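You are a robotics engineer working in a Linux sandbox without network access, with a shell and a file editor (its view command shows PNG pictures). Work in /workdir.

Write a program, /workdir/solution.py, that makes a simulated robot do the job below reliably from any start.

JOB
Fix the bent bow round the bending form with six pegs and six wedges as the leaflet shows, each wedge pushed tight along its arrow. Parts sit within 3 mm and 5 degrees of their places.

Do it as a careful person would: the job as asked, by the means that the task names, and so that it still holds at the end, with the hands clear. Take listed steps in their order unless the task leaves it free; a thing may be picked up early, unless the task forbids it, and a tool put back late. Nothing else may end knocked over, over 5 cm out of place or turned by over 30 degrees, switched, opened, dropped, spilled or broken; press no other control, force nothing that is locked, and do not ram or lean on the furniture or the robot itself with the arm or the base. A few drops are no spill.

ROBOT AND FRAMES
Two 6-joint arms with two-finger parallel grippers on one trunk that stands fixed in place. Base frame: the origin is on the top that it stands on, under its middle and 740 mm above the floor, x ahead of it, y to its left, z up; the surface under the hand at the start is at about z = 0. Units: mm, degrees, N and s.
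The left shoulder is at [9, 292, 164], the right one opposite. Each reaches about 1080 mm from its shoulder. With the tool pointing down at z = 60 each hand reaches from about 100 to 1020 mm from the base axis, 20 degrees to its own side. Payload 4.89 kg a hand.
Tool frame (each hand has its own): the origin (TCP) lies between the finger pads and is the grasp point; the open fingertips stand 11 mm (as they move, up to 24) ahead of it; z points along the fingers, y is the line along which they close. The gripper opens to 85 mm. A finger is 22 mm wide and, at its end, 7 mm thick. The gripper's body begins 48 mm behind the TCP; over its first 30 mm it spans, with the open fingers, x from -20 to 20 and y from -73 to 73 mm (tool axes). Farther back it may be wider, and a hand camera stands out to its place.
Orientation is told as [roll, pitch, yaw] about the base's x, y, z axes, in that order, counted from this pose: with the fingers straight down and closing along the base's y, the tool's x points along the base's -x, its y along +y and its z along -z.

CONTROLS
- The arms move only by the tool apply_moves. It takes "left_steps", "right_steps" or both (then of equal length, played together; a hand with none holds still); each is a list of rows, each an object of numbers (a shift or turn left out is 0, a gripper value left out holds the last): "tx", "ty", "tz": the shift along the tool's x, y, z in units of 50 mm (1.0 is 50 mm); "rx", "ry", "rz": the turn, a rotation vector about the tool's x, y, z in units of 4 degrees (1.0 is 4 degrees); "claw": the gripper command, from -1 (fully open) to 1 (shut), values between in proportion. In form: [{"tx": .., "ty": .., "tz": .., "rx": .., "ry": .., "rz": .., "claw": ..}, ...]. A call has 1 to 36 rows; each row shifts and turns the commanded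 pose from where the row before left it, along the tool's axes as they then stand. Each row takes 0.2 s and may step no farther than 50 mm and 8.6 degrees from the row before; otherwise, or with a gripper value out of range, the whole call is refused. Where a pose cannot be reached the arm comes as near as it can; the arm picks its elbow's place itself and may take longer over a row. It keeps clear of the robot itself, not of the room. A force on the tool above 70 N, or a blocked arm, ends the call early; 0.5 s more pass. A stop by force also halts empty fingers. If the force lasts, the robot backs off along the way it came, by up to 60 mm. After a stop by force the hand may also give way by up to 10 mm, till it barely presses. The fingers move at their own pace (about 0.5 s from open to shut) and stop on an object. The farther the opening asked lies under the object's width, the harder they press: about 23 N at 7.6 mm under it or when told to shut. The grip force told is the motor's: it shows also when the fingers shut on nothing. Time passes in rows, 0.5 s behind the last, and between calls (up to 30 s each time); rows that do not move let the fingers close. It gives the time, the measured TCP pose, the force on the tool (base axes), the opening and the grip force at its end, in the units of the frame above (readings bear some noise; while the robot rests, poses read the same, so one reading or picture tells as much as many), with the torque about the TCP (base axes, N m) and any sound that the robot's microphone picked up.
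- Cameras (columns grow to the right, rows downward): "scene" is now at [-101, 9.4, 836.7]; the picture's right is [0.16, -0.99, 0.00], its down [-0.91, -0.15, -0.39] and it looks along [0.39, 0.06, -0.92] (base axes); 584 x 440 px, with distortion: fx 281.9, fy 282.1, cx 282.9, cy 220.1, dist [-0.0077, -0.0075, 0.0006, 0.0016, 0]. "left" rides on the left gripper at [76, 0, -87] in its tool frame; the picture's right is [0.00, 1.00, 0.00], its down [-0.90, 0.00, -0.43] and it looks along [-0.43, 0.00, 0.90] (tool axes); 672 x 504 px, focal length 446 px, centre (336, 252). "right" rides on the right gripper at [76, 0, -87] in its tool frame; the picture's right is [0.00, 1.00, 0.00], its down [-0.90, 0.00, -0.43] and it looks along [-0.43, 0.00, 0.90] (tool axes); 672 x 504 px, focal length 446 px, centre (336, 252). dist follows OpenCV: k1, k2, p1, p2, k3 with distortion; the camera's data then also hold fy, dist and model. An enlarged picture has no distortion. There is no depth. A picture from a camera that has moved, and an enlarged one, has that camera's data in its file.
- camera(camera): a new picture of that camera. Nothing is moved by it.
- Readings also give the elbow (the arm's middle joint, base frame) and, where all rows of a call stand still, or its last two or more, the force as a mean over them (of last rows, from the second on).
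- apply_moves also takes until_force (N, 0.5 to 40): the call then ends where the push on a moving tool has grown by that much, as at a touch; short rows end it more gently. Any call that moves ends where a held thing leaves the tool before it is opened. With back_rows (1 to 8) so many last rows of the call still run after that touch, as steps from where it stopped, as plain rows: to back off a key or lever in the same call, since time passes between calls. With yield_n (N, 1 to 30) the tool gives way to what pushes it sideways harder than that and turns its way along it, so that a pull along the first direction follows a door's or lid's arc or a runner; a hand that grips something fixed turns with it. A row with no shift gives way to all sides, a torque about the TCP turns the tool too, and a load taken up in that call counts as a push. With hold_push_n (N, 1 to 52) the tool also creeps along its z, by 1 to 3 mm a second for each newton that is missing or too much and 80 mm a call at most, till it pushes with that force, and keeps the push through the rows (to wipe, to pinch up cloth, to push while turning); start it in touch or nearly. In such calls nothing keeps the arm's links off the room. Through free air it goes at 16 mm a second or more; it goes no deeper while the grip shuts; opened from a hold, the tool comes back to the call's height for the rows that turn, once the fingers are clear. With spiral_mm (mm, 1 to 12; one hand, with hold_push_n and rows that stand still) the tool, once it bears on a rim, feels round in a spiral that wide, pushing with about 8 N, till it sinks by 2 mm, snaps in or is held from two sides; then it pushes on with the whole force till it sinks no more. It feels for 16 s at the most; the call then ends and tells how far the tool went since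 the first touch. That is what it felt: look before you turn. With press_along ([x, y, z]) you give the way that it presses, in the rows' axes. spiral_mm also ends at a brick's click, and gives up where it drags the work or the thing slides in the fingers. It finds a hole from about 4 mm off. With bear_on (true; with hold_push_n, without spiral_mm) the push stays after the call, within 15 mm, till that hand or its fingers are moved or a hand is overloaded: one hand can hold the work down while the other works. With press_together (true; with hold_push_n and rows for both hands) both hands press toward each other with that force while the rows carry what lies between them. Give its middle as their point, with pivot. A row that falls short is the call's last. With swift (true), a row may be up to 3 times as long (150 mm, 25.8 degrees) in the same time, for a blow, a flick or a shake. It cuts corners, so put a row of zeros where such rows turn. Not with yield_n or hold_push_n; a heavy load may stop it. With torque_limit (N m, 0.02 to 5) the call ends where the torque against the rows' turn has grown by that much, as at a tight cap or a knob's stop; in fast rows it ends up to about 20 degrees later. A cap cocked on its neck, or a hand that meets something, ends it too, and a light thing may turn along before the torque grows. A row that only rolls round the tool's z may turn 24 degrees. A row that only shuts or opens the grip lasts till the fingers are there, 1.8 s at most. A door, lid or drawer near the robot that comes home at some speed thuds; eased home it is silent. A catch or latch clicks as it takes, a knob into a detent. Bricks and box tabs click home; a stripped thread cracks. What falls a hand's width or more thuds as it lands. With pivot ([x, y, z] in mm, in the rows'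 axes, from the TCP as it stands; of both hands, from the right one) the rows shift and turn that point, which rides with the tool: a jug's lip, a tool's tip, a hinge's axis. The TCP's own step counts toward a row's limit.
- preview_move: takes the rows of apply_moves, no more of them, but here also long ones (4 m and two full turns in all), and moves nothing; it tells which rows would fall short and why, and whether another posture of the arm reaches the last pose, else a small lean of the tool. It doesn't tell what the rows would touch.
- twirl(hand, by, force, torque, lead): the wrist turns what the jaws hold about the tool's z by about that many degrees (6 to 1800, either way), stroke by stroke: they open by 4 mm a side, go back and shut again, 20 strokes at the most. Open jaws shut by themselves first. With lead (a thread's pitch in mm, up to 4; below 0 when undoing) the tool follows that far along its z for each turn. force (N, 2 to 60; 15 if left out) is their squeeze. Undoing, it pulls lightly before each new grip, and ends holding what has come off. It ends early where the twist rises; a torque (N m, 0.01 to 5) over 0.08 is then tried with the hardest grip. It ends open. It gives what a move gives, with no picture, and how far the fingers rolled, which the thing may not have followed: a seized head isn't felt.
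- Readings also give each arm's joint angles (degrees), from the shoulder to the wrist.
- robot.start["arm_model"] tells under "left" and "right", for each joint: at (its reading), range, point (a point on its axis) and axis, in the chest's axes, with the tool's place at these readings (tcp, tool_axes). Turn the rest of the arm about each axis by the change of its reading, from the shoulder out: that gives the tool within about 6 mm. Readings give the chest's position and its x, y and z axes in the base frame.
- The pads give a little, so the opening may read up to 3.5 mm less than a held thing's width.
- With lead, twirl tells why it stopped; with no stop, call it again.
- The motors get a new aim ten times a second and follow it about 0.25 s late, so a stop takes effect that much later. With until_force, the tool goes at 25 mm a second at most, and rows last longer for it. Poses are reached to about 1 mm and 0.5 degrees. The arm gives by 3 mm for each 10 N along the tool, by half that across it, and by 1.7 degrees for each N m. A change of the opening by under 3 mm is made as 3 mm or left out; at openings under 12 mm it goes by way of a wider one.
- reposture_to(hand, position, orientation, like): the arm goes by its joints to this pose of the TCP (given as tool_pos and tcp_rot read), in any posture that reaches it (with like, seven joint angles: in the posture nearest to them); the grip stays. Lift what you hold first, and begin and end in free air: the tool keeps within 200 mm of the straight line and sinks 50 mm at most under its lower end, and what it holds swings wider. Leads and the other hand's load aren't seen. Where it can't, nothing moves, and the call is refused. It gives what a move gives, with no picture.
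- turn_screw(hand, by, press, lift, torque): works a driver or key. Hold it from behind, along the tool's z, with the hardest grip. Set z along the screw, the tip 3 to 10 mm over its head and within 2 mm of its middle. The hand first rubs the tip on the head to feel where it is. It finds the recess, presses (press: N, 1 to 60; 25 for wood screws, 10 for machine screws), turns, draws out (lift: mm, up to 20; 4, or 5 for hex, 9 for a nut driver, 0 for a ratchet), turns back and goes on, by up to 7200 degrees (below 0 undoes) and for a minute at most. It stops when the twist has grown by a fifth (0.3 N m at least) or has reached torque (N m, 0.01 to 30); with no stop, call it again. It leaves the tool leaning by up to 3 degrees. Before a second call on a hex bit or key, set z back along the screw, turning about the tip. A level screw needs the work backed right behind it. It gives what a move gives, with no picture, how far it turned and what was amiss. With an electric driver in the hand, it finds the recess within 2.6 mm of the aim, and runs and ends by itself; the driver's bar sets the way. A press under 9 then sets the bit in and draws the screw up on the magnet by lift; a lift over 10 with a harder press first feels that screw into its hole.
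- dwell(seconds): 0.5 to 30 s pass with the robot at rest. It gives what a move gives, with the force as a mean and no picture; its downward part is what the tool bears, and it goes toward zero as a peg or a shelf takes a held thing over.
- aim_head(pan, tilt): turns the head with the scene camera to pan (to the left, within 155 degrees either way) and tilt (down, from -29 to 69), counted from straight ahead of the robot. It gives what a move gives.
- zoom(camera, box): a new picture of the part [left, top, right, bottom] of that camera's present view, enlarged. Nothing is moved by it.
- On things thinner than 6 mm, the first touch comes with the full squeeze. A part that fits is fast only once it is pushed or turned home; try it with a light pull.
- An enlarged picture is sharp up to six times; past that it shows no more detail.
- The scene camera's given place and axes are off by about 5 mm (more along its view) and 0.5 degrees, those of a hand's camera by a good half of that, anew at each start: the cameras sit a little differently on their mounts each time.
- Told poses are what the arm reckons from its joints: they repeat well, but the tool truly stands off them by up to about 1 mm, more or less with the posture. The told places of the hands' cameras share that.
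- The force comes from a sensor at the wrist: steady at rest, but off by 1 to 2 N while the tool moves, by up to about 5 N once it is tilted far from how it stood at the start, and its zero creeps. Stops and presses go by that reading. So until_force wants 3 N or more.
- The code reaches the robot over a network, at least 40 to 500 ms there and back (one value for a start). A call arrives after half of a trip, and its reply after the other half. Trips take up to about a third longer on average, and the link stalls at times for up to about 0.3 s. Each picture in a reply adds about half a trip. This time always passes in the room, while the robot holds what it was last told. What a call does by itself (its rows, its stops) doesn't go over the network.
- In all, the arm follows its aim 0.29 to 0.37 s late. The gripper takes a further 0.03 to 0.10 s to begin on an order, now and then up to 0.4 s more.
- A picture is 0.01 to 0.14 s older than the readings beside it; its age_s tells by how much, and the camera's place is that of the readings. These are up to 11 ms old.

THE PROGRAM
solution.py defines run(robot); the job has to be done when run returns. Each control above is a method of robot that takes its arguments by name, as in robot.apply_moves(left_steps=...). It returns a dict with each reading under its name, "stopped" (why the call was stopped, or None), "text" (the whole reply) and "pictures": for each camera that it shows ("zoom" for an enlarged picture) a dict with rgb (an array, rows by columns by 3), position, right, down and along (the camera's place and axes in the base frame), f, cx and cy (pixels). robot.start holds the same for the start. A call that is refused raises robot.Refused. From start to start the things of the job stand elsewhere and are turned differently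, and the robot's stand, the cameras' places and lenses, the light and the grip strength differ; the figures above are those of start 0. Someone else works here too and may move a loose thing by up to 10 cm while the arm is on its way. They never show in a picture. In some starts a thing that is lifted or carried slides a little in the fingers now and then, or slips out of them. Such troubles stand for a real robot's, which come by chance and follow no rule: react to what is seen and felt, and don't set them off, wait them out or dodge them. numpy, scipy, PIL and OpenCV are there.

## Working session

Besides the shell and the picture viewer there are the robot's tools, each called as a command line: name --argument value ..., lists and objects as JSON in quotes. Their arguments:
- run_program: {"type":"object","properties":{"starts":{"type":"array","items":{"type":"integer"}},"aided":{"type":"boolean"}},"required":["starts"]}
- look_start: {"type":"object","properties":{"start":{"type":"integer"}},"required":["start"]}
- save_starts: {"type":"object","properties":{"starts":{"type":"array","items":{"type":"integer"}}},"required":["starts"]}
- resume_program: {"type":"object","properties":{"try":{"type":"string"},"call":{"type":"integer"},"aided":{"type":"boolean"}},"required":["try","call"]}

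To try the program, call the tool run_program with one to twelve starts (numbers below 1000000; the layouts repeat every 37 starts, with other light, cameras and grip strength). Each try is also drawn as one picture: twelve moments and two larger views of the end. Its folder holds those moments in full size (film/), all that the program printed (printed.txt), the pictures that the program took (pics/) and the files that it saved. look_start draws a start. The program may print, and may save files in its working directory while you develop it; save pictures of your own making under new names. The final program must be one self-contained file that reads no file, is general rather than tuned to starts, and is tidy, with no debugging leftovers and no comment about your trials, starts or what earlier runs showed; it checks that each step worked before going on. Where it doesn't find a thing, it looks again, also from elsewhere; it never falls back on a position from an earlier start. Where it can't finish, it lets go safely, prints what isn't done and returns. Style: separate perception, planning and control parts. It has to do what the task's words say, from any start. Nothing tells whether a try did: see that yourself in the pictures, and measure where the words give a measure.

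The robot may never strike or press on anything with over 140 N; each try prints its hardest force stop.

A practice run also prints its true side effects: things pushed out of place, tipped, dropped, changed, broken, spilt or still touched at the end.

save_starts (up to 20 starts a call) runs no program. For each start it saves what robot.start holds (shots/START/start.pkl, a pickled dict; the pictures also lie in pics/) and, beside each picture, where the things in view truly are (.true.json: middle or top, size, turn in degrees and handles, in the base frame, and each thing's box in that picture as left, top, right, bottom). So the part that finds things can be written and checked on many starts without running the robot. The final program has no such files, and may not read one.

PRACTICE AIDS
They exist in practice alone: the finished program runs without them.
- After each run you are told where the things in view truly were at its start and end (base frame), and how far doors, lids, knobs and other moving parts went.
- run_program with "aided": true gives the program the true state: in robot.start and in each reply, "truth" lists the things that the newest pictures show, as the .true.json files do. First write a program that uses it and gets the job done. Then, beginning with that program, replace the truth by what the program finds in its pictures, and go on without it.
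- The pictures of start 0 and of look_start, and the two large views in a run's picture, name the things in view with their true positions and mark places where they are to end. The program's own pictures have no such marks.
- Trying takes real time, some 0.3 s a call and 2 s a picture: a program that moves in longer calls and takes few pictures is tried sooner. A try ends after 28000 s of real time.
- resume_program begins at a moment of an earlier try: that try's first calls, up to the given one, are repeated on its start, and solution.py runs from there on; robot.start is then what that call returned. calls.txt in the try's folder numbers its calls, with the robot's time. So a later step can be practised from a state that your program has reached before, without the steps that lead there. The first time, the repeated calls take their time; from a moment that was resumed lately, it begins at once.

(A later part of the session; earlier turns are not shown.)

```bash
cd /workdir && cat src/40_control.py && sed -n 1,300p src/50_job.py
```

```text
# =============================================================================
# Control: the hands and the cameras
# =============================================================================

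MOST_ROWS, ROW_SHIFT, ROW_TURN = 36, 50.0, 4.0
STILL = {"tx": 0.0}
FELL_SHORT = "fell short"


class Link:
    """The robot with its latest readings."""

    def __init__(self, robot):
        self.robot, self.reading = robot, robot.start


class Head:
    """The scene camera."""

    def __init__(self, link):
        self.link, self.mount, self.colour = link, np.eye(4), np.zeros(3)
        self.whole = View(link.robot.start["pictures"]["scene"], self.mount)

    def aim(self, pan, tilt):
        self.link.reading = self.link.robot.aim_head(pan=pan, tilt=tilt)
        self.whole = View(self.link.robot.camera(camera="scene")["pictures"]["scene"], self.mount)

    def look(self, centre=None, reach=None):
        """A view of all, or of what lies within `reach` of `centre`."""
        box = np.r_[0, 0, self.whole.size - 1]
        if centre is not None:
            corners = self.whole.pixels(centre + lattice((-reach, reach), (-reach, reach), [0]))
            box = np.r_[corners.min(0), corners.max(0)].clip(0, np.tile(box[2:], 2))
        reply = self.link.robot.zoom(camera="scene", box=[int(edge) for edge in box])
        return View(reply["pictures"]["zoom"], self.mount).balance(self.colour)


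class Hand:
    """One arm with its gripper and its camera."""

    def __init__(self, link, name):
        self.link, self.name = link, name
        start = link.robot.start
        self.arm = Arm(start["arm_model"][name], np.array(start["chest position"]))
        self.mount, self.colour = np.eye(4), np.zeros(3)
        self.partner = None  # the other hand
        self.board = None  # where this arm's own reckoning has the board
        self.load = None
        self.taken = None  # the move by which the load was picked up

    def _read(self, key):
        return self.link.reading[f"{self.name}_{key}"]

    @property
    def pose(self):
        angles = Rotation.from_euler("xyz", self._read("tcp_rot"), degrees=True)
        return shift(*self._read("tool_pos")) @ turn(*angles.as_rotvec(degrees=True)) @ FINGERS_DOWN

    @property
    def opening(self):
        return self._read("gripper_width")

    @property
    def force(self):
        return np.array(self._read("ft_force"))

    def rest_of_robot(self):
        return TRUNK + self.partner.arm.as_obstacles(self.partner.pose)

    def look(self, robot_hides=True):
        """A view from the hand's camera."""
        picture = self.link.robot.camera(camera=self.name)["pictures"][self.name]
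        robot = (gripper_solids(self.pose, self.opening) + self.arm.links(self.pose)
                 + self.rest_of_robot())
        return View(picture, self.mount, robot if robot_hides else []).balance(self.colour)

    def _rows(self, track):
        """The rows that lead from the present pose along a track."""
        steps = inverse(np.concatenate([[self.pose], track[:-1]])) @ track
        return [dict(zip(("tx", "ty", "tz", "rx", "ry", "rz"),
                         np.r_[place_of(step) / ROW_SHIFT, rotation_of(step) / ROW_TURN].tolist()))
                for step in steps]

    def _play(self, rows, **options):
        """Play rows. Returns why they were stopped, if they were."""
        self.link.reading = self.link.robot.apply_moves(**{f"{self.name}_steps": rows}, **options)
        stopped = self.link.reading["stopped"]
        if self.load and (self.opening < 3 or "left the tool" in (stopped or "")):
            (shape, held), self.load = self.load, None
            raise Lost(shape, carry(self.pose @ held, shape.centre), "slipped from the hand")
        return stopped

    def _trace(self, track, opening=None, **options):
        """Go along a track. Returns why it ended early, if it did."""
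        for first in range(0, len(track), MOST_ROWS - 1):
            piece = track[first:first + MOST_ROWS - 1]
            rows = self._rows(piece) + [STILL]
            if opening is not None and first == 0:
                rows[0]["claw"] = claw_for(opening)
            stopped = self._play(rows, **options)
            if stopped or difference(self.pose, piece[-1])[0] > 8:
                return stopped or FELL_SHORT
        return None

    def reaches(self, track):
        """Whether the robot finds every pose of a track in reach."""
        picked = np.unique(np.linspace(0, len(track) - 1, MOST_ROWS).round().astype(int))
        reply = self.link.robot.preview_move(**{f"{self.name}_steps": self._rows(track[picked])})
        return "fall short" not in reply["text"]

    def follow(self, stops, pace, opening=None, touch=None):
        """Go through stops at `pace` mm a row, or till a push of `touch` N is felt.

        Tells whether it ended at such a touch; any other stop is trouble. An arm
        that falls short goes back the way that it came.
        """
        origin, track = self.pose, track_through(stops, pace, 8.0)
        stopped = self._trace(track, opening, **({} if touch is None else {"until_force": touch}))
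        if stopped == FELL_SHORT:
            come = np.argmin([sum(difference(self.pose, pose)) for pose in track])
            self._trace(np.concatenate([[origin], track[:come]])[::-1])
            raise NoWay(f"the {self.name} hand {stopped}")
        if stopped and "as was asked" not in stopped:
            raise Trouble(f"the {self.name} hand {stopped}")
        return bool(stopped)

    def move(self, *goals, pace=20.0, opening=None, touch=None):
        """Go straight from pose to pose."""
        stops = [self.arm.coordinates(pose) for pose in (self.pose, *goals)]
        return self.follow(stops, pace, opening, touch)

    def move_exactly(self, goal, pace):
        """Go to a pose, and make up for what is then still missing."""
        self.move(goal, pace=pace)
        distance, angle = difference(self.pose, goal)
        if distance > 1.0 or angle > 0.6:
            self.move(goal)

    def press(self, force, slide=0.0, **options):
        """Push along the fingers for two seconds, and slide so far along the tool's x."""
        rows = [STILL] * 5 + [{"tx": slide / 5 / ROW_SHIFT}] * 5
        self._play(rows, hold_push_n=force, **options)

    def set_opening(self, opening):
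        self._play([{"claw": claw_for(opening)}, STILL])

    def release(self, opening):
        self.load = None
        self.set_opening(opening)


def claw_for(opening):
    return float(np.clip(1 - 2 * opening / FULL_OPENING, -1, 1))


# =============================================================================
# The job
# =============================================================================

ATTEMPTS = 8
HEAD_AIMS = [(0, 65), (15, 60), (-15, 60)]
TIGHT_ADVANCE, TIGHT_FORCE = 28.0, 5.0  # the play of bow and peg is used up by either
SEATED_ADVANCE, SEATED_SWING = (DRAWN_ADVANCE + 0.2, DRAWN_ADVANCE + 2.8), 3.5


class Mover:
    """Gets the hands about the bench."""

    def __init__(self, robot):
        self.link = Link(robot)
        self.head = Head(self.link)
        self.hands = [Hand(self.link, name) for name in ("left", "right")]
        self.hands[0].partner, self.hands[1].partner = self.hands[::-1]
        self.busy = self.hands[0]
        self.bench = None

    def surroundings(self, hand):
        """The things that a hand has to keep off, the robot aside."""
        if self.bench is None:
            return [Solid(shift(), oblong((350, -2000), (2000, 2000)), 0, 290)]
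        load, tool = hand.partner.load, hand.partner.pose
        return (self.bench.room() + self.bench.things()
                + (load.shape.solids(tool @ load.pose) if load else []))

    def travel(self, hand, goal, opening=None, onward=()):
        """Go by a clear route. The poses `onward` have to be in reach from there."""
        body = hand_points(max(hand.opening, opening or 0), hand.load)
        routes = clear_routes(hand.arm, hand.pose, goal, body,
                              hand.rest_of_robot() + self.surroundings(hand))
        beyond = [hand.arm.coordinates(pose) for pose in onward]
        for stops in itertools.islice(routes, 4 if onward else 12):
            if hand.reaches(track_through(stops + beyond, 30, 12)):
                hand.follow(stops, 30 if hand.load else 45, opening)
                return
        raise NoWay(f"the {hand.name} hand finds no clear way")

    def rest(self, hand):
        if difference(hand.pose, rest_pose(hand.arm))[0] > 10:
            self.travel(hand, rest_pose(hand.arm))

    def make_way_for(self, hand):
        """Send the other hand to its rest; this one is now at work."""
        self.rest(hand.partner)
        self.busy = hand

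    def rise(self, hand, height):
        """Straight up, or else back along the fingers, till their tips are so high."""
        tool = hand.pose
        lack = height - carry(tool, (0, 0, FINGERTIP))[2]
        if lack > 1:
            for goal in (shift(z=lack) @ tool, tool @ shift(z=lack / tool[2, 2])):
                with contextlib.suppress(NoWay):
                    hand.move(goal)
                    return


class Finder(Mover):
    """Looks for the things on the bench."""

    def __init__(self, robot):
        super().__init__(robot)
        self.just_seen = []  # the parts that the last look from above has shown
        self.refuted = []  # parts that were not there for a closer look or for the fingers

    def get_ready(self):
        """Find the furniture and the parts, and calibrate the three cameras."""
        for hand in self.hands:
            self.rise(hand, 315)
        for hand in self.hands:
            self.rest(hand)
        self.bench = self.find_bench()
        self.survey(BLOCK, BOW, WEDGE)
        for hand in self.hands[::-1]:
            self.calibrate_hand(hand)
        self.rest(self.busy)
        self.bench.set_board(self.busy.board)
        close = self.head.look(place_of(self.bench.board), 190)
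        self.head.mount, _ = calibrate([close], self.bench.board, board_known=True)
        self.bench.forget(*self.bench.all_of(WEDGE))
        self.take_stock([self.head.look()], LEAFLET)
        self.survey(BLOCK, BOW, WEDGE)

    def find_bench(self):
        """The board, the table and the leaflet; the head turns till it sees them."""
        for aim in [None] + HEAD_AIMS:
            if aim:
                self.head.aim(*aim)
            whole = self.head.look()
            self.head.colour = table_colour([whole])
            board = find_board(whole, (400, 0), 300, np.arange(-30, 31, 2))
            if board is not None:
                bench = Bench(board, find_table(whole.balance(self.head.colour), board))
                bench.loose = find_parts([whole], bench, LEAFLET)
                if bench.loose:
                    return bench
        raise Trouble("the board with its leaflet was not found")

    def calibrate_hand(self, hand):
        """Look at the board from several sides, to learn where it and the camera are."""
        self.make_way_for(hand)
        views = []
        for yaw, height in ((90, 200), (30, 270), (-30, 170), (-90, 230), (-170, 200)):
            yaw *= hand.arm.side
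            x, y, _ = place_of(self.bench.board) - circle(yaw) * (0.15 * height + 20)
            with contextlib.suppress(NoWay):
                self.travel(hand, hand_down(x, y, height, yaw), opening=0)
                views.append(hand.look())
        if len(views) < 3:
            raise Trouble(f"the {hand.name} hand cannot get over the board")
        hand.mount, hand.board = calibrate(views, self.bench.board)
        hand.colour = table_colour(views)

    def take_stock(self, views, shape):
        """Enter the parts of a shape that the views show, and return them."""
        found = [part for part in find_parts(views, self.bench, shape)
                 if sum(part.is_like(other) for other in self.refuted) < 2]
        for part in found:
            if shape is BLOCK:
                pegs = pegs_in(views, self.bench, part)
                self.bench.forget(*filter(in_block, self.bench.loose))
                self.bench.loose += pegs
            self.bench.note(part)
        return found

    def survey(self, *shapes):
        """Look the table over with the scene camera."""
        low, high = self.bench.table
        small = [shape for shape in shapes if shape in (PEG, WEDGE)]
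        large = [shape for shape in shapes if shape not in small]
        if large:
            whole = self.head.look()
            for shape in large:
                for part in find_parts([whole], self.bench, shape, doubt=0.15):
                    self.take_stock([self.head.look(part.centre, 260)], shape)
        if small:
            for share in lattice((1 / 4, 3 / 4), (1 / 6, 1 / 2, 5 / 6), [0]):
                centre = carry(self.bench.board, np.r_[low + (high - low) * share[:2], 0])
                view = self.head.look(centre, 235)
                for shape in small:
                    self.take_stock([view], shape)

    def look_over(self, point):
        """Up to three views from above, taken well apart, of what lies round a place."""
        points = point * (1, 1, 0) + np.vstack(
            [circle(np.arange(0, 360, 30)) * radius for radius in (10, 50, 110)])
        choices = [(share + 0.15 * (hand is self.busy), hand, pose) for hand in self.hands
                   for pose, share in overlooks(hand.arm, points, robot_beside(hand.partner.arm),
                                                self.surroundings(hand))]
        views = []
        for merit, hand, pose in sorted(choices, key=lambda choice: -choice[0]):
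            if not views or (len(views) < 3 and hand is self.busy and merit > 0.5 and all(
                    apart(view.pose, pose @ HAND_CAMERA) > 100 for view in views)):
                with contextlib.suppress(NoWay):
                    self.make_way_for(hand)
                    self.travel(hand, pose, opening=0)
                    views.append(hand.look())
        return views

    def look_for(self, shape, point):
        """Look from above for a kind of part round a place. Tells whether any is there."""
        views, bench = self.look_over(point), self.bench
        if not views:
            return False
        bench.forget(*(part for part in bench.all_of(shape) if not in_block(part)
                       and share_shown(views, part, bench.things(part)) > 0.8))
        blocks = self.take_stock(views, BLOCK) if shape is PEG else []
        self.just_seen = self.take_stock(views, shape) + [
            part for part in bench.loose if blocks and in_block(part)]
        return bool(self.just_seen)

    def search(self, shape):
        """Look everywhere: with the scene camera, then from above, spot by spot."""
        for hand in self.hands:
            self.rest(hand)
        self.refuted.clear()
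        self.survey(BLOCK, shape)
        spots = self.bench.spots(200).reshape(-1, 3) + (100, 100, 0)
        spots = sorted(spots[self.bench.on_table(spots)],
                       key=lambda spot: np.linalg.norm(spot - place_of(self.bench.board)))
        for spot in [part.centre for part in self.bench.all_of(shape)] + spots:
            if self.look_for(shape, spot):
                return
        raise Trouble(f"no {shape.name} was found")


class Handler(Finder):
    """Picks parts up and puts them down."""

    def __init__(self, robot):
        super().__init__(robot)
        self.spent = []  # the moves that have been tried in the present step

    def approach(self, shape, goals):
        """Bring a hand over the part that is best to take. Returns the move."""
        planner = Planner(self.bench, [hand.arm for hand in self.hands], self.spent)
        for move in itertools.islice(planner.moves(shape, goals, self.busy.arm), 40):
            hand = self.hands[move.arm is self.hands[1].arm]
            self.make_way_for(hand)
            lifted, hover = way_out(move.take)
            try:
                self.travel(hand, hover, move.grip.opening, (lifted, shift(z=-6) @ move.take))
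                return move
            except NoWay:
                self.spent.append(move)
        self.spent.clear()
        self.bench.forget(*self.bench.all_of(shape))
        raise Trouble(f"no {shape.name} can be reached")

    def look_again(self, part):
        """Find out what has become of a part that is not where it was."""
        self.bench.forget(part)
        self.refuted.append(part)
        holders = self.bench.all_of(BLOCK) if in_block(part) else []
        self.look_for(part.shape, (holders + [part])[0].centre)

    def confirm(self, move):
        """Look at a part from over it. Returns the move as corrected, if it still holds."""
        hand, bench, old = self.busy, self.bench, move.part
        views, others = [hand.look()], bench.things(but=old)
        if old in self.just_seen and share_shown(views, old) < 0.3:
            return move
        part, sure = refit(views, old, others, 4.0, least_seen=0.1)
        if old.shape is not BOW and not in_block(old) and tilt_of(old.spot) < 1:
            part, sure = max((part, sure), identify(views, old.shape, place_of(old.spot), others),
                             key=lambda pair: pair[1])
        enough = 0.5 if in_block(old) else SEARCHES[old.shape].sure - 0.1
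        if sure < enough or bench.is_fitted(part):
            if old in self.just_seen:
                self.spent.append(move)
            self.look_again(old)
            return None
        bench.forget(old)
        bench.note(part)
        take = part.pose @ inverse(old.pose) @ move.take
        if part.posture is not old.posture or max(difference(take, move.take)) > 12:
            return None
        gaps = clearance(hand.arm, way_in(hand.arm, take), hand_points(move.grip.opening),
                         bench.room()[1:] + bench.things(but=part))
        return move._replace(part=part, take=take) if gaps.min() > 0 else None

    def pick(self, move):
        """Take a part and lift it. Tells whether the fingers have it."""
        hand = self.busy
        try:
            hand.move(way_out(move.take)[0], move.take, pace=5, touch=6)
        except NoWay:
            self.spent.append(move)
            return False
        if difference(hand.pose, move.take)[0] < 3.5:
            hand.set_opening(0)
        if abs(hand.opening - move.grip.width) > 4.5:
            hand.set_opening(move.grip.opening)
            hand.move(*way_out(hand.pose), pace=12)
            self.spent.append(move)
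            self.look_again(move.part)
            return False
        hand.load, hand.taken = Load(move.part.shape, inverse(hand.pose) @ move.part.pose), move
        self.bench.forget(move.part)
        hand.move(*way_out(hand.pose), pace=12)
        return True

    def check_load(self, hand, view, tool):
        """Measure how the load lies in the hand, which is at `tool` for this view."""
        held, support = refit_load(view, tool, *hand.load, self.bench.things())
        if support > 0.5:
            hand.load = Load(hand.load.shape, held)

    def lower(self, hand, target):
        """Bring the load down on a pose till it bears on what is under it."""
        give = target @ inverse(hand.load.pose)
        hand.move_exactly(shift(z=26) @ give, pace=12)
        hand.move(shift(z=-6) @ give, pace=4, touch=6)

    def park(self, hand, target):
        """Put the load down where it can be taken anew."""
        self.travel(hand, way_out(target @ inverse(hand.load.pose))[1])
        shape = hand.load.shape
        if shape is not BOW:
            self.check_load(hand, hand.look(), hand.pose)
        self.lower(hand, target)
        hand.release(hand.taken.grip.opening)
        self.bench.note(leaning(shape, target))
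        hand.move(*way_out(hand.pose), pace=12)

    def fetch(self, shape, goals):
        """Get a part into a hand, held so that it can go to its place. Returns the move."""
        for _ in range(14):
            if not self.bench.all_of(shape):
                self.search(shape)
            if shape is BOW and not self.look_for(BOW, self.bench.all_of(BOW)[0].centre):
                self.bench.forget(*self.bench.all_of(BOW))
                continue
            move = self.confirm(self.approach(shape, goals))
            if move is not None and self.pick(move):
                if not move.parked:
```

```bash
cd /workdir && sed -n 300,600p src/50_job.py; cat dev/t_plan.py dev/x_res.py dev/t_drop.py dev/t_rand.py
```

```text
                if not move.parked:
                    return move
                self.park(self.busy, move.target)
                self.spent.append(move)
        raise Trouble(f"no {shape.name} could be taken")

    def let_go(self):
        """Lift the hand at work clear, and put what it holds back where it came from."""
        hand = self.busy
        self.make_way_for(hand)
        self.rise(hand, 100)
        if hand.load:
            self.spent.append(hand.taken)
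            try:
                self.park(hand, hand.taken.part.pose)
            except NoWay:
                hand.move(shift(z=FINGERTIP - hand.pose[2, 3]) @ hand.pose, pace=5, touch=6)
                hand.release(hand.taken.grip.opening)
                self.rise(hand, 100)

    def recover(self, trouble):
        """Get the hands free and clear, and find what has fallen."""
        self.let_go()
        if isinstance(trouble, Lost):
            for point in (trouble.place, place_of(self.bench.board)):
                self.look_for(trouble.shape, point)


class Job(Handler):
    """The leaflet's steps."""

    def on_board(self, hand, pose):
        """A pose on the bench, as one arm's own reckoning has it."""
        return hand.board @ inverse(self.bench.board) @ pose

    # ---- the bow

    def lay_bow(self):
        """Put the bow down before the form, push it home and see that it sits."""
        move = self.fetch(BOW, bow_goals(self.bench.board))
        hand, helper = self.busy, self.busy.partner
        target = self.on_board(hand, move.target)
        self.travel(hand, shift(z=55) @ target @ inverse(hand.load.pose))
        self.watch_bow(helper, hand)
        if not any(self.lower_bow(hand, helper, target) for _ in range(3)):
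            raise Trouble("the bow does not go round the form")
        hand.release(24)
        self.bench.note(resting(BOW_FLAT, move.target))
        self.rise(hand, 90)
        laid = inverse(hand.board) @ target
        for _ in range(3):
            self.push_bow(hand, laid)
            laid, support = read_bow(helper.look(), helper.board, self.bench.fixture)
            if support > 0.6 and max(difference(laid, BOW_SEAT)) < 1.6:
                self.bench.forget(*self.bench.all_of(BOW))
                self.bench.fitted[BOW] = resting(BOW_FLAT, self.bench.board @ BOW_SEAT)
                return
        raise Lost(BOW, place_of(self.bench.board), "does not sit round the form")

    def watch_bow(self, helper, hand):
        """Bring the free hand's camera over the form, well clear of the hand at work."""
        robot = helper.rest_of_robot() + hand.arm.as_obstacles(shift(z=-55) @ hand.pose)
        sights = carry(helper.board, np.vstack([HOLES, SCREWS, carry(BOW_SEAT, BOW.sparse[::12])]))
        for pose, _ in overlooks(helper.arm, sights, robot, self.surroundings(helper), 45)[:8]:
            with contextlib.suppress(NoWay):
                return self.travel(helper, pose, opening=0)
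        raise NoWay("the free hand cannot watch the bow")

    def lower_bow(self, hand, helper, target):
        """Lower the bow as the other hand watches. Tells whether it lies flat on the board."""
        def measure():
            view = helper.look()
            self.check_load(hand, view,
                            board_in_view(view, helper.board) @ inverse(hand.board) @ hand.pose)

        measure()
        self.lower(hand, target)
        measure()
        if max(difference(hand.pose @ hand.load.pose, target)) < 4:
            return True
        hand.move(shift(z=55) @ hand.pose, pace=12)
        return False

    def push_bow(self, hand, laid):
        """Push the crown home with the shut fingers."""
        yaw = 90 * np.sign(yaw_of(inverse(hand.board) @ hand.pose @ FINGERS_DOWN))

        def pusher(gap, height):
            return hand.board @ hand_down(BOW_OUTER + 7 + gap, 0, height + FINGERTIP, yaw)

        hand.move(pusher(laid[0, 3] + 6, 90), opening=0)
        if hand.move(pusher(laid[0, 3] + 6, 44), pace=5, touch=6):
            raise Lost(BOW, place_of(self.bench.board), "does not lie where it was put")
        hand.move(pusher(-6, 44), pace=3, touch=15)
        hand.move(pusher(15, 44), pusher(15, 110))

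    # ---- the pegs

    def set_peg(self, station):
        """Put a peg into a station's hole and feel that it stands at full depth."""
        move = self.fetch(PEG, peg_goals(self.bench.board, station))
        hand = self.busy
        target = self.on_board(hand, move.target)
        if not any(self.insert_peg(hand, station, target.copy()) for _ in range(4)):
            raise Trouble("the peg does not go into its hole")
        hand.release(26)
        seat = self.bench.board @ station.peg
        proud = self.press_peg(hand, station)
        if proud > 2.5:
            self.bench.note(resting(PEG_UPRIGHT, shift(z=proud) @ seat))
            raise Trouble("the peg does not stand at full depth")
        if proud < -2.5:
            raise Lost(PEG, place_of(seat), "is not in its hole")
        self.bench.fitted[PEG, station] = resting(PEG_UPRIGHT, seat)

    def insert_peg(self, hand, station, target):
        """Tells whether the peg in the hand has gone well into its hole."""
        self.travel(hand, shift(z=75) @ target @ inverse(hand.load.pose))
        view = hand.look()
        self.check_load(hand, view, hand.pose)
        hole = find_hole(view, carry(hand.board, station.hole - (0, 0, 1)), 4)
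        if hole is not None:
            target[:2, 3] = hole[:2]
        give = target @ inverse(hand.load.pose)
        hand.move_exactly(shift(z=HOLE_DEPTH + 4) @ give, pace=12)
        hand.move(give, pace=3, touch=8)
        for options in ({}, {"spiral_mm": 4}):
            if hand.pose[2, 3] > give[2, 3] + 3:
                hand.press(15, **options)
        if hand.pose[2, 3] < give[2, 3] + 8:
            return True
        hand.move(shift(z=50) @ hand.pose, pace=8)
        return False

    def press_peg(self, hand, station):
        """Push on a peg's head. Returns how far it is felt to stand above full depth."""
        head = carry(hand.board @ station.peg, (0, 0, PEG.height / 2 + FINGERTIP))
        home = hand_down(*head, yaw_of(hand.pose @ FINGERS_DOWN))
        self.rise(hand, 95)
        hand.move(shift(z=22) @ home, opening=0)
        hand.move(shift(z=-6) @ home, pace=3, touch=10)
        proud = hand.pose[2, 3] - home[2, 3]
        self.rise(hand, 100)
        return proud

    # ---- the wedges

    def drive_wedge(self, station):
        """Bring a wedge to a station if none is there, and see that it ends tight."""
        state = self.wedge_state(station) or self.place_wedge(station)
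        for _ in range(5):
            board, state = self.sight_wedge(station, state)
            askew = abs(state.swing - station.drawn.swing) > SEATED_SWING
            if state.advance > SEATED_ADVANCE[1] - 0.4 * askew:
                self.ease_wedge(self.busy, board, station, state)
            elif state.advance < SEATED_ADVANCE[0] or askew:
                state = self.push_wedge(self.busy, board, station, state)
            else:
                self.bench.forget(*self.wedges_at(station))
                self.bench.fitted[WEDGE, station] = resting(
                    WEDGE_UPRIGHT, self.bench.board @ station.wedge_at(*state))
                return
        raise Trouble("the wedge does not come tight in its place")

    def wedges_at(self, station):
        """The loose wedges that lie so that a push takes them home at a station."""
        return [part for part in self.bench.all_of(WEDGE) if part.posture is WEDGE_UPRIGHT
                and can_push(station, station.state_of(inverse(self.bench.board) @ part.pose))]

    def wedge_state(self, station):
        """The state of the wedge that is known to lie at a station, or None."""
        if (WEDGE, station) in self.bench.fitted:
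            self.bench.note(self.bench.fitted.pop((WEDGE, station)))
        return next((station.state_of(inverse(self.bench.board) @ part.pose)
                     for part in self.wedges_at(station)), None)

    def place_wedge(self, station):
        """Put a wedge down with its tip between a peg and the bow. Returns its state."""
        move = self.fetch(WEDGE, wedge_goals(self.bench.board, station))
        hand, state = self.busy, wedge_path(station)[0]
        self.travel(hand, shift(z=60) @ self.on_board(hand, move.target) @ inverse(hand.load.pose))
        view = hand.look()
        board = board_at_arrow(view, hand.board, station, self.bench.things())
        self.check_load(hand, view, hand.pose)
        self.lower(hand, board @ station.wedge_at(*state))
        hand.release(23)
        self.bench.note(resting(WEDGE_UPRIGHT, move.target))
        self.rise(hand, 83)
        return state

    def sight_wedge(self, station, state):
        """Look at a station's wedge from over it. Returns the board's pose and its state."""
        for hand in (self.busy, self.busy.partner):
            self.make_way_for(hand)
            behind = hand.board @ behind_wedge(station, on_path(station, state.advance))
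            with contextlib.suppress(NoWay):
                self.travel(hand, shift(z=48) @ behind @ shift(x=-10), opening=0, onward=[behind])
                return self.measure_wedge(hand, station, state)
        raise NoWay("no hand gets behind the wedge")

    def measure_wedge(self, hand, station, expected):
        """The board's pose and the wedge's state, as the hand sees them from where it is."""
        self.bench.forget(*self.wedges_at(station))
        view, others = hand.look(robot_hides=False), self.bench.things()
        board = board_at_arrow(view, hand.board, station, others)
        state, support = read_wedge(view, board, station, expected, others)
        pose = self.bench.board @ station.wedge_at(*state)
        if support < 0.6 or not can_push(station, state):
            raise Lost(WEDGE, place_of(pose), "is not at its peg")
        self.bench.note(resting(WEDGE_UPRIGHT, pose))
        return board, state

    def push_wedge(self, hand, board, station, state):
        """Push a wedge along its arrow till it is tight. Returns its state."""
        start, *track = [board @ pose for pose in pushing_track(station, state)]
        hand.move(shift(z=33) @ start)
        if hand.move(start, pace=5, touch=6):
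            raise Lost(WEDGE, place_of(start), "leaves no room for the fingers")
        unloaded = hand.force
        hand.move(*track, pace=3, touch=12)
        way, across = (board @ station.frame)[:3, :2].T
        state = on_path(station, max(state.advance, wedge_path(station)[-1].advance))
        for _ in range(10):
            _, state = self.measure_wedge(hand, station, state)
            lack, askew = TIGHT_ADVANCE - state.advance, state.swing - station.drawn.swing
            if (lack < 0.25 and abs(askew) < 3) or (unloaded - hand.force) @ way > TIGHT_FORCE:
                break
            forward = max(lack - 1.2, np.clip(lack, 0, 0.8))
            inward = np.clip(askew / 4, -1.5, 1.5)
            nudge = way * forward + across * station.side * inward
            hand.move(shift(*nudge) @ hand.pose, pace=1.5)
            state = state._replace(advance=state.advance + forward)
        hand.move(hand.pose @ shift(x=-4), shift(z=48) @ hand.pose @ shift(x=-4), pace=12)
        return state

    def ease_wedge(self, hand, board, station, state):
        """Press on a wedge that has gone too far, and draw it back a little."""
        on_top = board @ on_wedge(station, state)
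        hand.move(shift(z=30) @ on_top)
        hand.move(shift(z=-4) @ on_top, pace=3, touch=5)
        hand.press(12, slide=TIGHT_ADVANCE - state.advance - 0.5)
        self.rise(hand, 83)

    def check_wedges(self, stations):
        """Look the wedges over again: driving one can shift the others."""
        for station in stations:
            self.drive_wedge(station)

    # ---- all of it

    def steps(self):
        """The steps in their order, each as its name, its method and the arguments."""
        steps = [("find the parts", self.get_ready), ("lay the bow", self.lay_bow)]
        steps += [(f"set the {each.name} peg", self.set_peg, each) for each in STATIONS]
        left, right = STATIONS[:3], STATIONS[3:]
        for side, checked, words in ((left, left, "the left"), (right, STATIONS, "all")):
            steps += [(f"drive the {each.name} wedge", self.drive_wedge, each) for each in side]
            steps += [(f"check {words} wedges", self.check_wedges, checked)]
        return steps

    def attempt(self, name, step, *arguments):
        """Try a step till it has worked. Tells whether it has."""
        trouble = None
        for _ in range(ATTEMPTS):
            try:
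                if trouble:
                    self.recover(trouble)
                step(*arguments)
            except Exception as new:  # whatever it is, the hands have to end free and clear
                print(f"{name}: {new}")
                trouble = new
            else:
                print(f"done: {name}")
                self.spent.clear()
                return True
        return False

    def withdraw(self):
        """Leave both hands empty and off to the sides."""
        for _ in range(3):
            try:
                self.let_go()
                return self.rest(self.busy)
            except Exception as trouble:
                print(f"withdraw: {trouble}")


def run(robot):
    job = Job(robot)
    steps = job.steps()
    while steps and job.attempt(*steps[0]):
        steps.pop(0)
    job.withdraw()
    for name, *_ in steps:
        print(f"NOT DONE: {name}")
from viz import *
from layouts import truth
import pickle,time,sys
def make(s):
    T=truth(s); st=pickle.load(open(f'shots/{s}/start.pkl','rb')); v=View(st['pictures']['scene'],np.eye(4)); v.balance(table_colour([v]))
    b=find_board(v,(350,0),250,np.arange(-20,21,2)); bench=Bench(b,(np.array([-405,-600]),np.array([395,600])))
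    A=[Arm(st['arm_model'][k],np.array(st['chest position'])) for k in('left','right')]
    for t in T:
        c=t['centre']
        if 'bow' in t['name']: h=t['yaw']+90; bench.note(Part(BOW_FLAT,level(*(np.array(c)-9.5*circle(np.array(h)))[:2],0,h)))
        if 'wedge' in t['name']: bench.note(Part(WEDGE_UPRIGHT,level(c[0],c[1],0,t['yaw'])))
        if 'walnut' in t['name']: bench.note(Part(PEG_UPRIGHT,level(c[0],c[1],6,0)))
        if 'block' in t['name']: bench.note(Part(BLOCK_FLAT,level(c[0],c[1],0,t['yaw'])))
        if 'leaflet' in t['name']: bench.note(Part(LEAFLET_LEANING,level(c[0]-18,c[1],0,t['yaw']+90)))
    return bench,A,v
def step(bench,A,shape,goals):
    out=''; P=Planner(bench,A,[])
    for k in range(5):
        m=None
        for c in P.moves(shape,goals,A[1]):
            if any(clear_routes(c.arm,rest_pose(c.arm),way_out(c.take)[-1],hand_points(c.grip.opening),bench.room()+bench.things()+P.robot(c.arm))): m=c; break
            P.spent.append(c); out+='x'
        if m is None: return out+'NONE'+str([(p.spot[:2,3].round(),round(yaw_of(p.spot))) for p in bench.all_of(shape)]),None
        out+=('L' if m.arm.side>0 else 'R')+('' if not m.parked else f'r{tilt_of(m.take):.0f}'+'e'*int(m.grip.width>50))
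        bench.forget(m.part)
        if not m.parked: return out,m
        out+='>'; bench.note(leaning(shape,m.target)); P.spent.append(m)
    return out+'LOOP',None
if __name__=='__main__':
  for s in map(int,sys.argv[1:]) if sys.argv[1:] else range(37):
    t=time.time(); bench,A,v=make(s); line=f'{s} '
    line+=step(bench,A,BOW,bow_goals(bench.board))[0]+' |'; bench.fitted['bow']=resting(BOW_FLAT,bench.board@BOW_SEAT)
    for i,st in enumerate(STATIONS):
        if i in(0,3): o,m=step(bench,A,PEG,peg_goals(bench.board,st)); line+=' '+o
        bench.fitted[st,PEG]=resting(PEG_UPRIGHT,bench.board@st.peg)
    bench.forget(*bench.all_of(PEG)); line+=' |'
    for st in STATIONS[:len(bench.all_of(WEDGE))]:
        o,m=step(bench,A,WEDGE,wedge_goals(bench.board,st)); line+=' '+o
        if m is None: break
        bench.fitted[st,WEDGE]=resting(WEDGE_UPRIGHT,bench.board@st.wedge_at(*st.drawn))
    print(line,round(time.time()-t),flush=True)

def main(robot):
    run,call,first,count,forget=RESUME
    job,name=load_state(robot,f'/workdir/runs/{run}/state_{call}.pkl',int(run.split('start')[1]))
    for shape in forget: job.bench.forget(*job.bench.all_of(shape))
    steps=job.steps()
    while steps[0][0]!=first: steps.pop(0)
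    steps=steps[:count]
    while steps and job.attempt(*steps[0]): steps.pop(0)
    job.withdraw()
from t_plan import *
from t_case import settle
import multiprocessing,viz
def pn(p): return [k for k,v in vars(viz).items() if v is p][0]
def fixed(A): return TRUNK+[Rod(a.base*(1,1,0),a.base,62) for a in A]
def build(seed):
    rng=np.random.default_rng(seed); bench,A,v=make(int(rng.integers(37))); k=0
    if seed%3==0:
        old=bench.all_of(BOW)[0]; goals=bow_goals(bench.board); bench.forget(old)
        while True:
            s=rng.choice([0,rng.random()]); a=old.spot; b=bench.board@shift(x=30)
            p=place_of(a)*(1-s)+place_of(b)*s+np.r_[rng.normal(0,35,2),0]; yaw=yaw_of(a)*(1-s)+rng.normal(0,15)
            part=Part(BOW_FLAT,settle(bench,level(p[0],p[1],0,yaw)))
            if overlap(part,fixed(A)+bench.room()[1:])<0.5 and bench.on_table(p,15): break
    else:
        bench.forget(*bench.all_of(BOW),*bench.all_of(PEG)); bench.fitted['bow']=resting(BOW_FLAT,bench.board@BOW_SEAT)
        k=int(rng.integers(6)); W=bench.all_of(WEDGE); old=W[rng.integers(len(W))]; bench.forget(*W)
        for st in STATIONS: bench.fitted[st,PEG]=resting(PEG_UPRIGHT,bench.board@st.peg)
        for st in STATIONS[:k]: bench.fitted[st,WEDGE]=resting(WEDGE_UPRIGHT,bench.board@st.wedge_at(*st.drawn))
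        posture=[WEDGE_UPRIGHT,WEDGE_ON_SIDE,WEDGE_ON_END,WEDGE_ON_TIP][rng.choice(4,p=[.3,.5,.08,.12])]
        while True:
            s=rng.choice([0,0,rng.random()]); p=place_of(old.spot)*(1-s)+carry(bench.board,STATIONS[k].hole)*s+np.r_[rng.normal(0,35,2),0]
            g=bench.grounded(p); part=Part(posture,level(*g,rng.uniform(0,360)))
            if bench.on_table(p,15) and overlap(part,bench.things()+bench.room()[1:]+fixed(A))<0.3 and (bench.grounded(carry(part.spot,[(15,0,0),(-15,0,0)]))[:,2]==g[2]).all(): break
        goals=wedge_goals(bench.board,STATIONS[k])
    bench.note(part)
    return bench,A,part,goals,k
def one(seed):
    t=time.time(); bench,A,part,goals,k=build(seed); o,m=step(bench,A,part.shape,goals)
    return f"{seed} {pn(part.posture)} k{k} {part.spot[:3,3].round()} rel {carry(inverse(bench.board),part.centre)[:2].round()} yaw {yaw_of(part.spot):.0f} tilt {tilt_of(part.spot):.0f} {o.split('[')[0]} {time.time()-t:.0f}s", m is None,time.time()-t
if __name__=='__main__':
    cv2.setNumThreads(1); seeds=range(int(sys.argv[1])) if len(sys.argv)==2 else list(map(int,sys.argv[1:])); bad=0
    with multiprocessing.Pool(2) as P:
        for l,f,t in P.imap(one,seeds):
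            bad+=f
            if f or t>40 or len(sys.argv)>2: print(l,flush=True)
    print('bad',bad,'of',len(seeds))
from t_plan import *
def pn(p): return [k for k,v in vars(__import__('viz')).items() if v is p][0]
def build(seed):
    rng=np.random.default_rng(seed); bench,A,v=make(int(rng.integers(37)))
    bench.forget(*bench.all_of(BOW),*bench.all_of(PEG)); bench.fitted['bow']=resting(BOW_FLAT,bench.board@BOW_SEAT)
    shape=(PEG,WEDGE)[seed%2]; k=int(rng.integers(6))
    for st in STATIONS[:k if shape is PEG else 6]: bench.fitted[st,PEG]=resting(PEG_UPRIGHT,bench.board@st.peg)
    if shape is WEDGE:
        bench.forget(*bench.all_of(WEDGE))
        for st in STATIONS[:k]: bench.fitted[st,WEDGE]=resting(WEDGE_UPRIGHT,bench.board@st.wedge_at(*st.drawn))
    posture=PEG_LYING if shape is PEG else [WEDGE_UPRIGHT,WEDGE_ON_SIDE,WEDGE_ON_SIDE,WEDGE_ON_END][rng.integers(4)]
    while True:
        p=carry(bench.board,(rng.uniform(-123,161),rng.uniform(-170,170),0)) if rng.random()<0.5 else np.array([rng.uniform(-40,650),rng.uniform(-520,300),0])
        g=bench.grounded(p); part=Part(posture,level(*g,rng.uniform(0,360)))
        obst=bench.things()+bench.room()[1:]+TRUNK+[a.links(rest_pose(a))[0] for a in A]
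        if bench.on_table(p,15) and overlap(part,obst)<0.3 and (bench.grounded(carry(part.spot,[(15,0,0),(-15,0,0)]))[:,2]==g[2]).all():
            if g[2]!=54 or rng.random()<0.2: break
    bench.note(part)
    goals=(peg_goals if shape is PEG else wedge_goals)(bench.board,STATIONS[k])
    return bench,A,part,goals,k
def one(seed):
    t=time.time(); bench,A,part,goals,k=build(seed); o,m=step(bench,A,part.shape,goals)
    return f"{seed} {pn(part.posture)} k{k} {part.spot[:3,3].round()} rel {carry(inverse(bench.board),part.centre)[:2].round()} {yaw_of(part.spot):.0f} {o.split('[')[0]} {time.time()-t:.0f}s", m is None,time.time()-t
if __name__=='__main__':
    cv2.setNumThreads(1); seeds=range(int(sys.argv[1])) if len(sys.argv)==2 else list(map(int,sys.argv[1:])); bad=0
    with multiprocessing.Pool(2) as P:
        for l,f,t in P.imap(one,seeds):
            bad+=f
            if f or t>25 or len(sys.argv)>2: print(l,flush=True)
    print('bad',bad,'of',len(seeds))
```

```bash
cd /workdir && ls runs/040_start389 | head -30; tail -8 runs/040_start389/calls.txt; tail -25 runs/040_start389/log.txt | cut -c1-200; ls runs/040_start389/film
```

```text
calls.txt
film
film.png
log.txt
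pics
printed.txt
solution.py
state_118.pkl
state_134.pkl
state_150.pkl
state_167.pkl
state_185.pkl
state_202.pkl
state_230.pkl
state_263.pkl
state_297.pkl
state_306.pkl
state_355.pkl
state_404.pkl
state_630.pkl
state_66.pkl
state_98.pkl
v008_leafl0.jpg
v009_peg b0.jpg
v010_bow0.jpg
v010_peg b0.jpg
v011_bow0.jpg
v012_wedge0.jpg
v013_wedge0.jpg
v015_wedge0.jpg
627 1118.5 s preview_move
628 1118.7 s preview_move
629 1119.0 s preview_move
630 1119.3 s preview_move
631 1120.4 s apply_moves
632 1121.3 s preview_move
633 1129.2 s apply_moves
634 1132.9 s apply_moves
 614 t1094.2 l _trace<follow<travel rows 15 [165.8, -289.5, 233.5] [-0.1, 0.2, -113.4] F [0.0, 0.2, -1.2] T [-0.03, 0.01, -0.01] w 0.0 
 615 camera look_over<look_for<search {'camera': 'left'}
 617 t1097.0 l _trace<follow<travel rows 9 [119.3, -294.8, 235.4] [0.1, -0.1, -53.7] F [0.5, 0.0, -0.5] T [0.02, 0.07, -0.02] w 0.0 
 618 camera look_over<look_for<search {'camera': 'left'}
 620 t1104.1 l _trace<follow<travel rows 30 [264.5, -245.6, 289.7] [0.1, -0.1, -143.2] F [-0.7, 0.2, -0.7] T [-0.03, -0.1, -0.01] w 0.0 
 621 camera look_over<look_for<search {'camera': 'left'}
   identify wedge [ 156. -349.    0.] ('WEDGE_UPRIGHT', '(146.2,-332.2,0.0) yaw 124.9 tilt 0.0') 0.88
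  find wedge [('WEDGE_UPRIGHT', '(146.2,-332.2,0.0) yaw 124.9 tilt 0.0', [])]
 623 t1111.9 l _trace<follow<travel rows 17 [124.4, -287.8, 101.9] [-0.5, -40.0, -61.3] F [1.1, -1.1, -1.3] T [0.07, 0.08, -0.03] w 26.7 
  MOVE WEDGE_UPRIGHT (146.2,-332.2,0.0) yaw 124.9 tilt 0.0 take (140.1,-319.2,29.5) yaw -61.8 tilt 40.0 target (301.7,-4.8,65.0) yaw 120.1 tilt 0.0 parked True w 13
 624 camera confirm<fetch<place_wedge {'camera': 'left'}
   refit wedge (146.4,-332.3,0.0) yaw 124.7 tilt 0.0 0.85 []
   identify wedge [ 146. -332.    0.] ('WEDGE_UPRIGHT', '(146.4,-332.3,0.0) yaw 124.7 tilt 0.0') 0.85
 625 t1114.8 l _trace<follow<move rows 19 [133.2, -307.3, 75.7] [0.2, -40.1, -61.7] F [0.1, -1.7, -1.1] T [0.13, -0.03, 0.06] w 26.7  left hand out of reach, approached as far as the arm can=row 8 (ro
 626 t1117.1 l _trace<follow<move rows 8 [125.1, -287.8, 101.9] [-0.4, -39.9, -61.8] F [0.0, -1.9, -1.4] T [0.14, -0.04, 0.07] w 26.7 
 627 preview left hand would fall short: row 18, 19,  (row 18: the arm would meet the robot's body; short by 21.0 mm and 0.0 degrees; no clear p
 628 preview left hand would fall short: row 20, 21,  (row 20: the arm would meet the robot's body; short by 21.0 mm and 0.0 degrees; no clear p
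 629 preview left hand would fall short: row 22, 23,  (row 22: the arm would meet the robot's body; short by 21.0 mm and 0.0 degrees; no clear p
 630 preview left hand would fall short: row 24, 25,  (row 24: the arm would meet the robot's body; short by 21.0 mm and 0.0 degrees; no clear p
##### drive the right shoulder wedge: no wedge can be reached | call 630 real 783
 631 t1120.4 l _trace<follow<move rows 2 [125.4, -287.7, 119.2] [-0.4, -39.9, -61.8] F [0.2, -1.6, -1.3] T [0.12, -0.02, 0.04] w 26.7 
 633 t1129.2 l _trace<follow<travel rows 36 [140.9, 801.9, 210.3] [-8.3, 7.4, 69.2] F [0.0, -0.7, -0.9] T [0.1, -0.01, -0.01] w 26.7 
 634 t1132.9 l _trace<follow<travel rows 15 [-231.1, 665.3, 339.7] [0.2, -0.2, 119.7] F [-0.7, 0.3, -0.4] T [-0.06, -0.08, -0.02] w 26.7 
##### NOT DONE: drive the right shoulder wedge | call 634
##### NOT DONE: check all wedges | call 634
00_0s.png
01_44s.png
02_89s.png
03_134s.png
04_198s.png
05_275s.png
06_384s.png
07_528s.png
08_727s.png
09_854s.png
10_1001s.png
11_1133s.png
```

look_start --start 426

```text
t: 0.0
left_tool_pos: [471.9, -53.1, 260.8]
left_tcp_rot: [0.0, 0.0, 0.1]
left_ft_force: [0.0, 0.0, 0.0]
left_ft_torque: [0.0, 0.0, 0.0]
left_gripper_width: 85.3
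left_gripper_force: 0.0
left_joint angles: [36.6, 17.3, 0.0, 82.5, 99.8, 90.0, 36.7]
left_elbow: [157.0, 339.0, 570.0]
right_tool_pos: [454.4, -604.0, 285.7]
right_tcp_rot: [-0.1, 0.0, 0.1]
right_ft_force: [0.0, 0.0, 0.0]
right_ft_torque: [0.0, 0.0, 0.0]
right_gripper_width: 85.3
right_gripper_force: 0.0
right_joint angles: [-43.0, -10.1, 0.0, 108.1, 98.1, 90.0, -43.0]
right_elbow: [10.9, -363.9, 582.1]
chest position: [-0.0, 0.1, 163.9]
chest axes: [[1.0, 0.0004, 0.0], [-0.0004, 1.0, 0.0], [0.0, 0.0, 1.0]]
head pan, tilt: [-1.4, 64.0]
pictures: runs/041_start426/pics/000_scene.png, runs/041_start426/pics/000_right.png, runs/041_start426/pics/000_left.png
```

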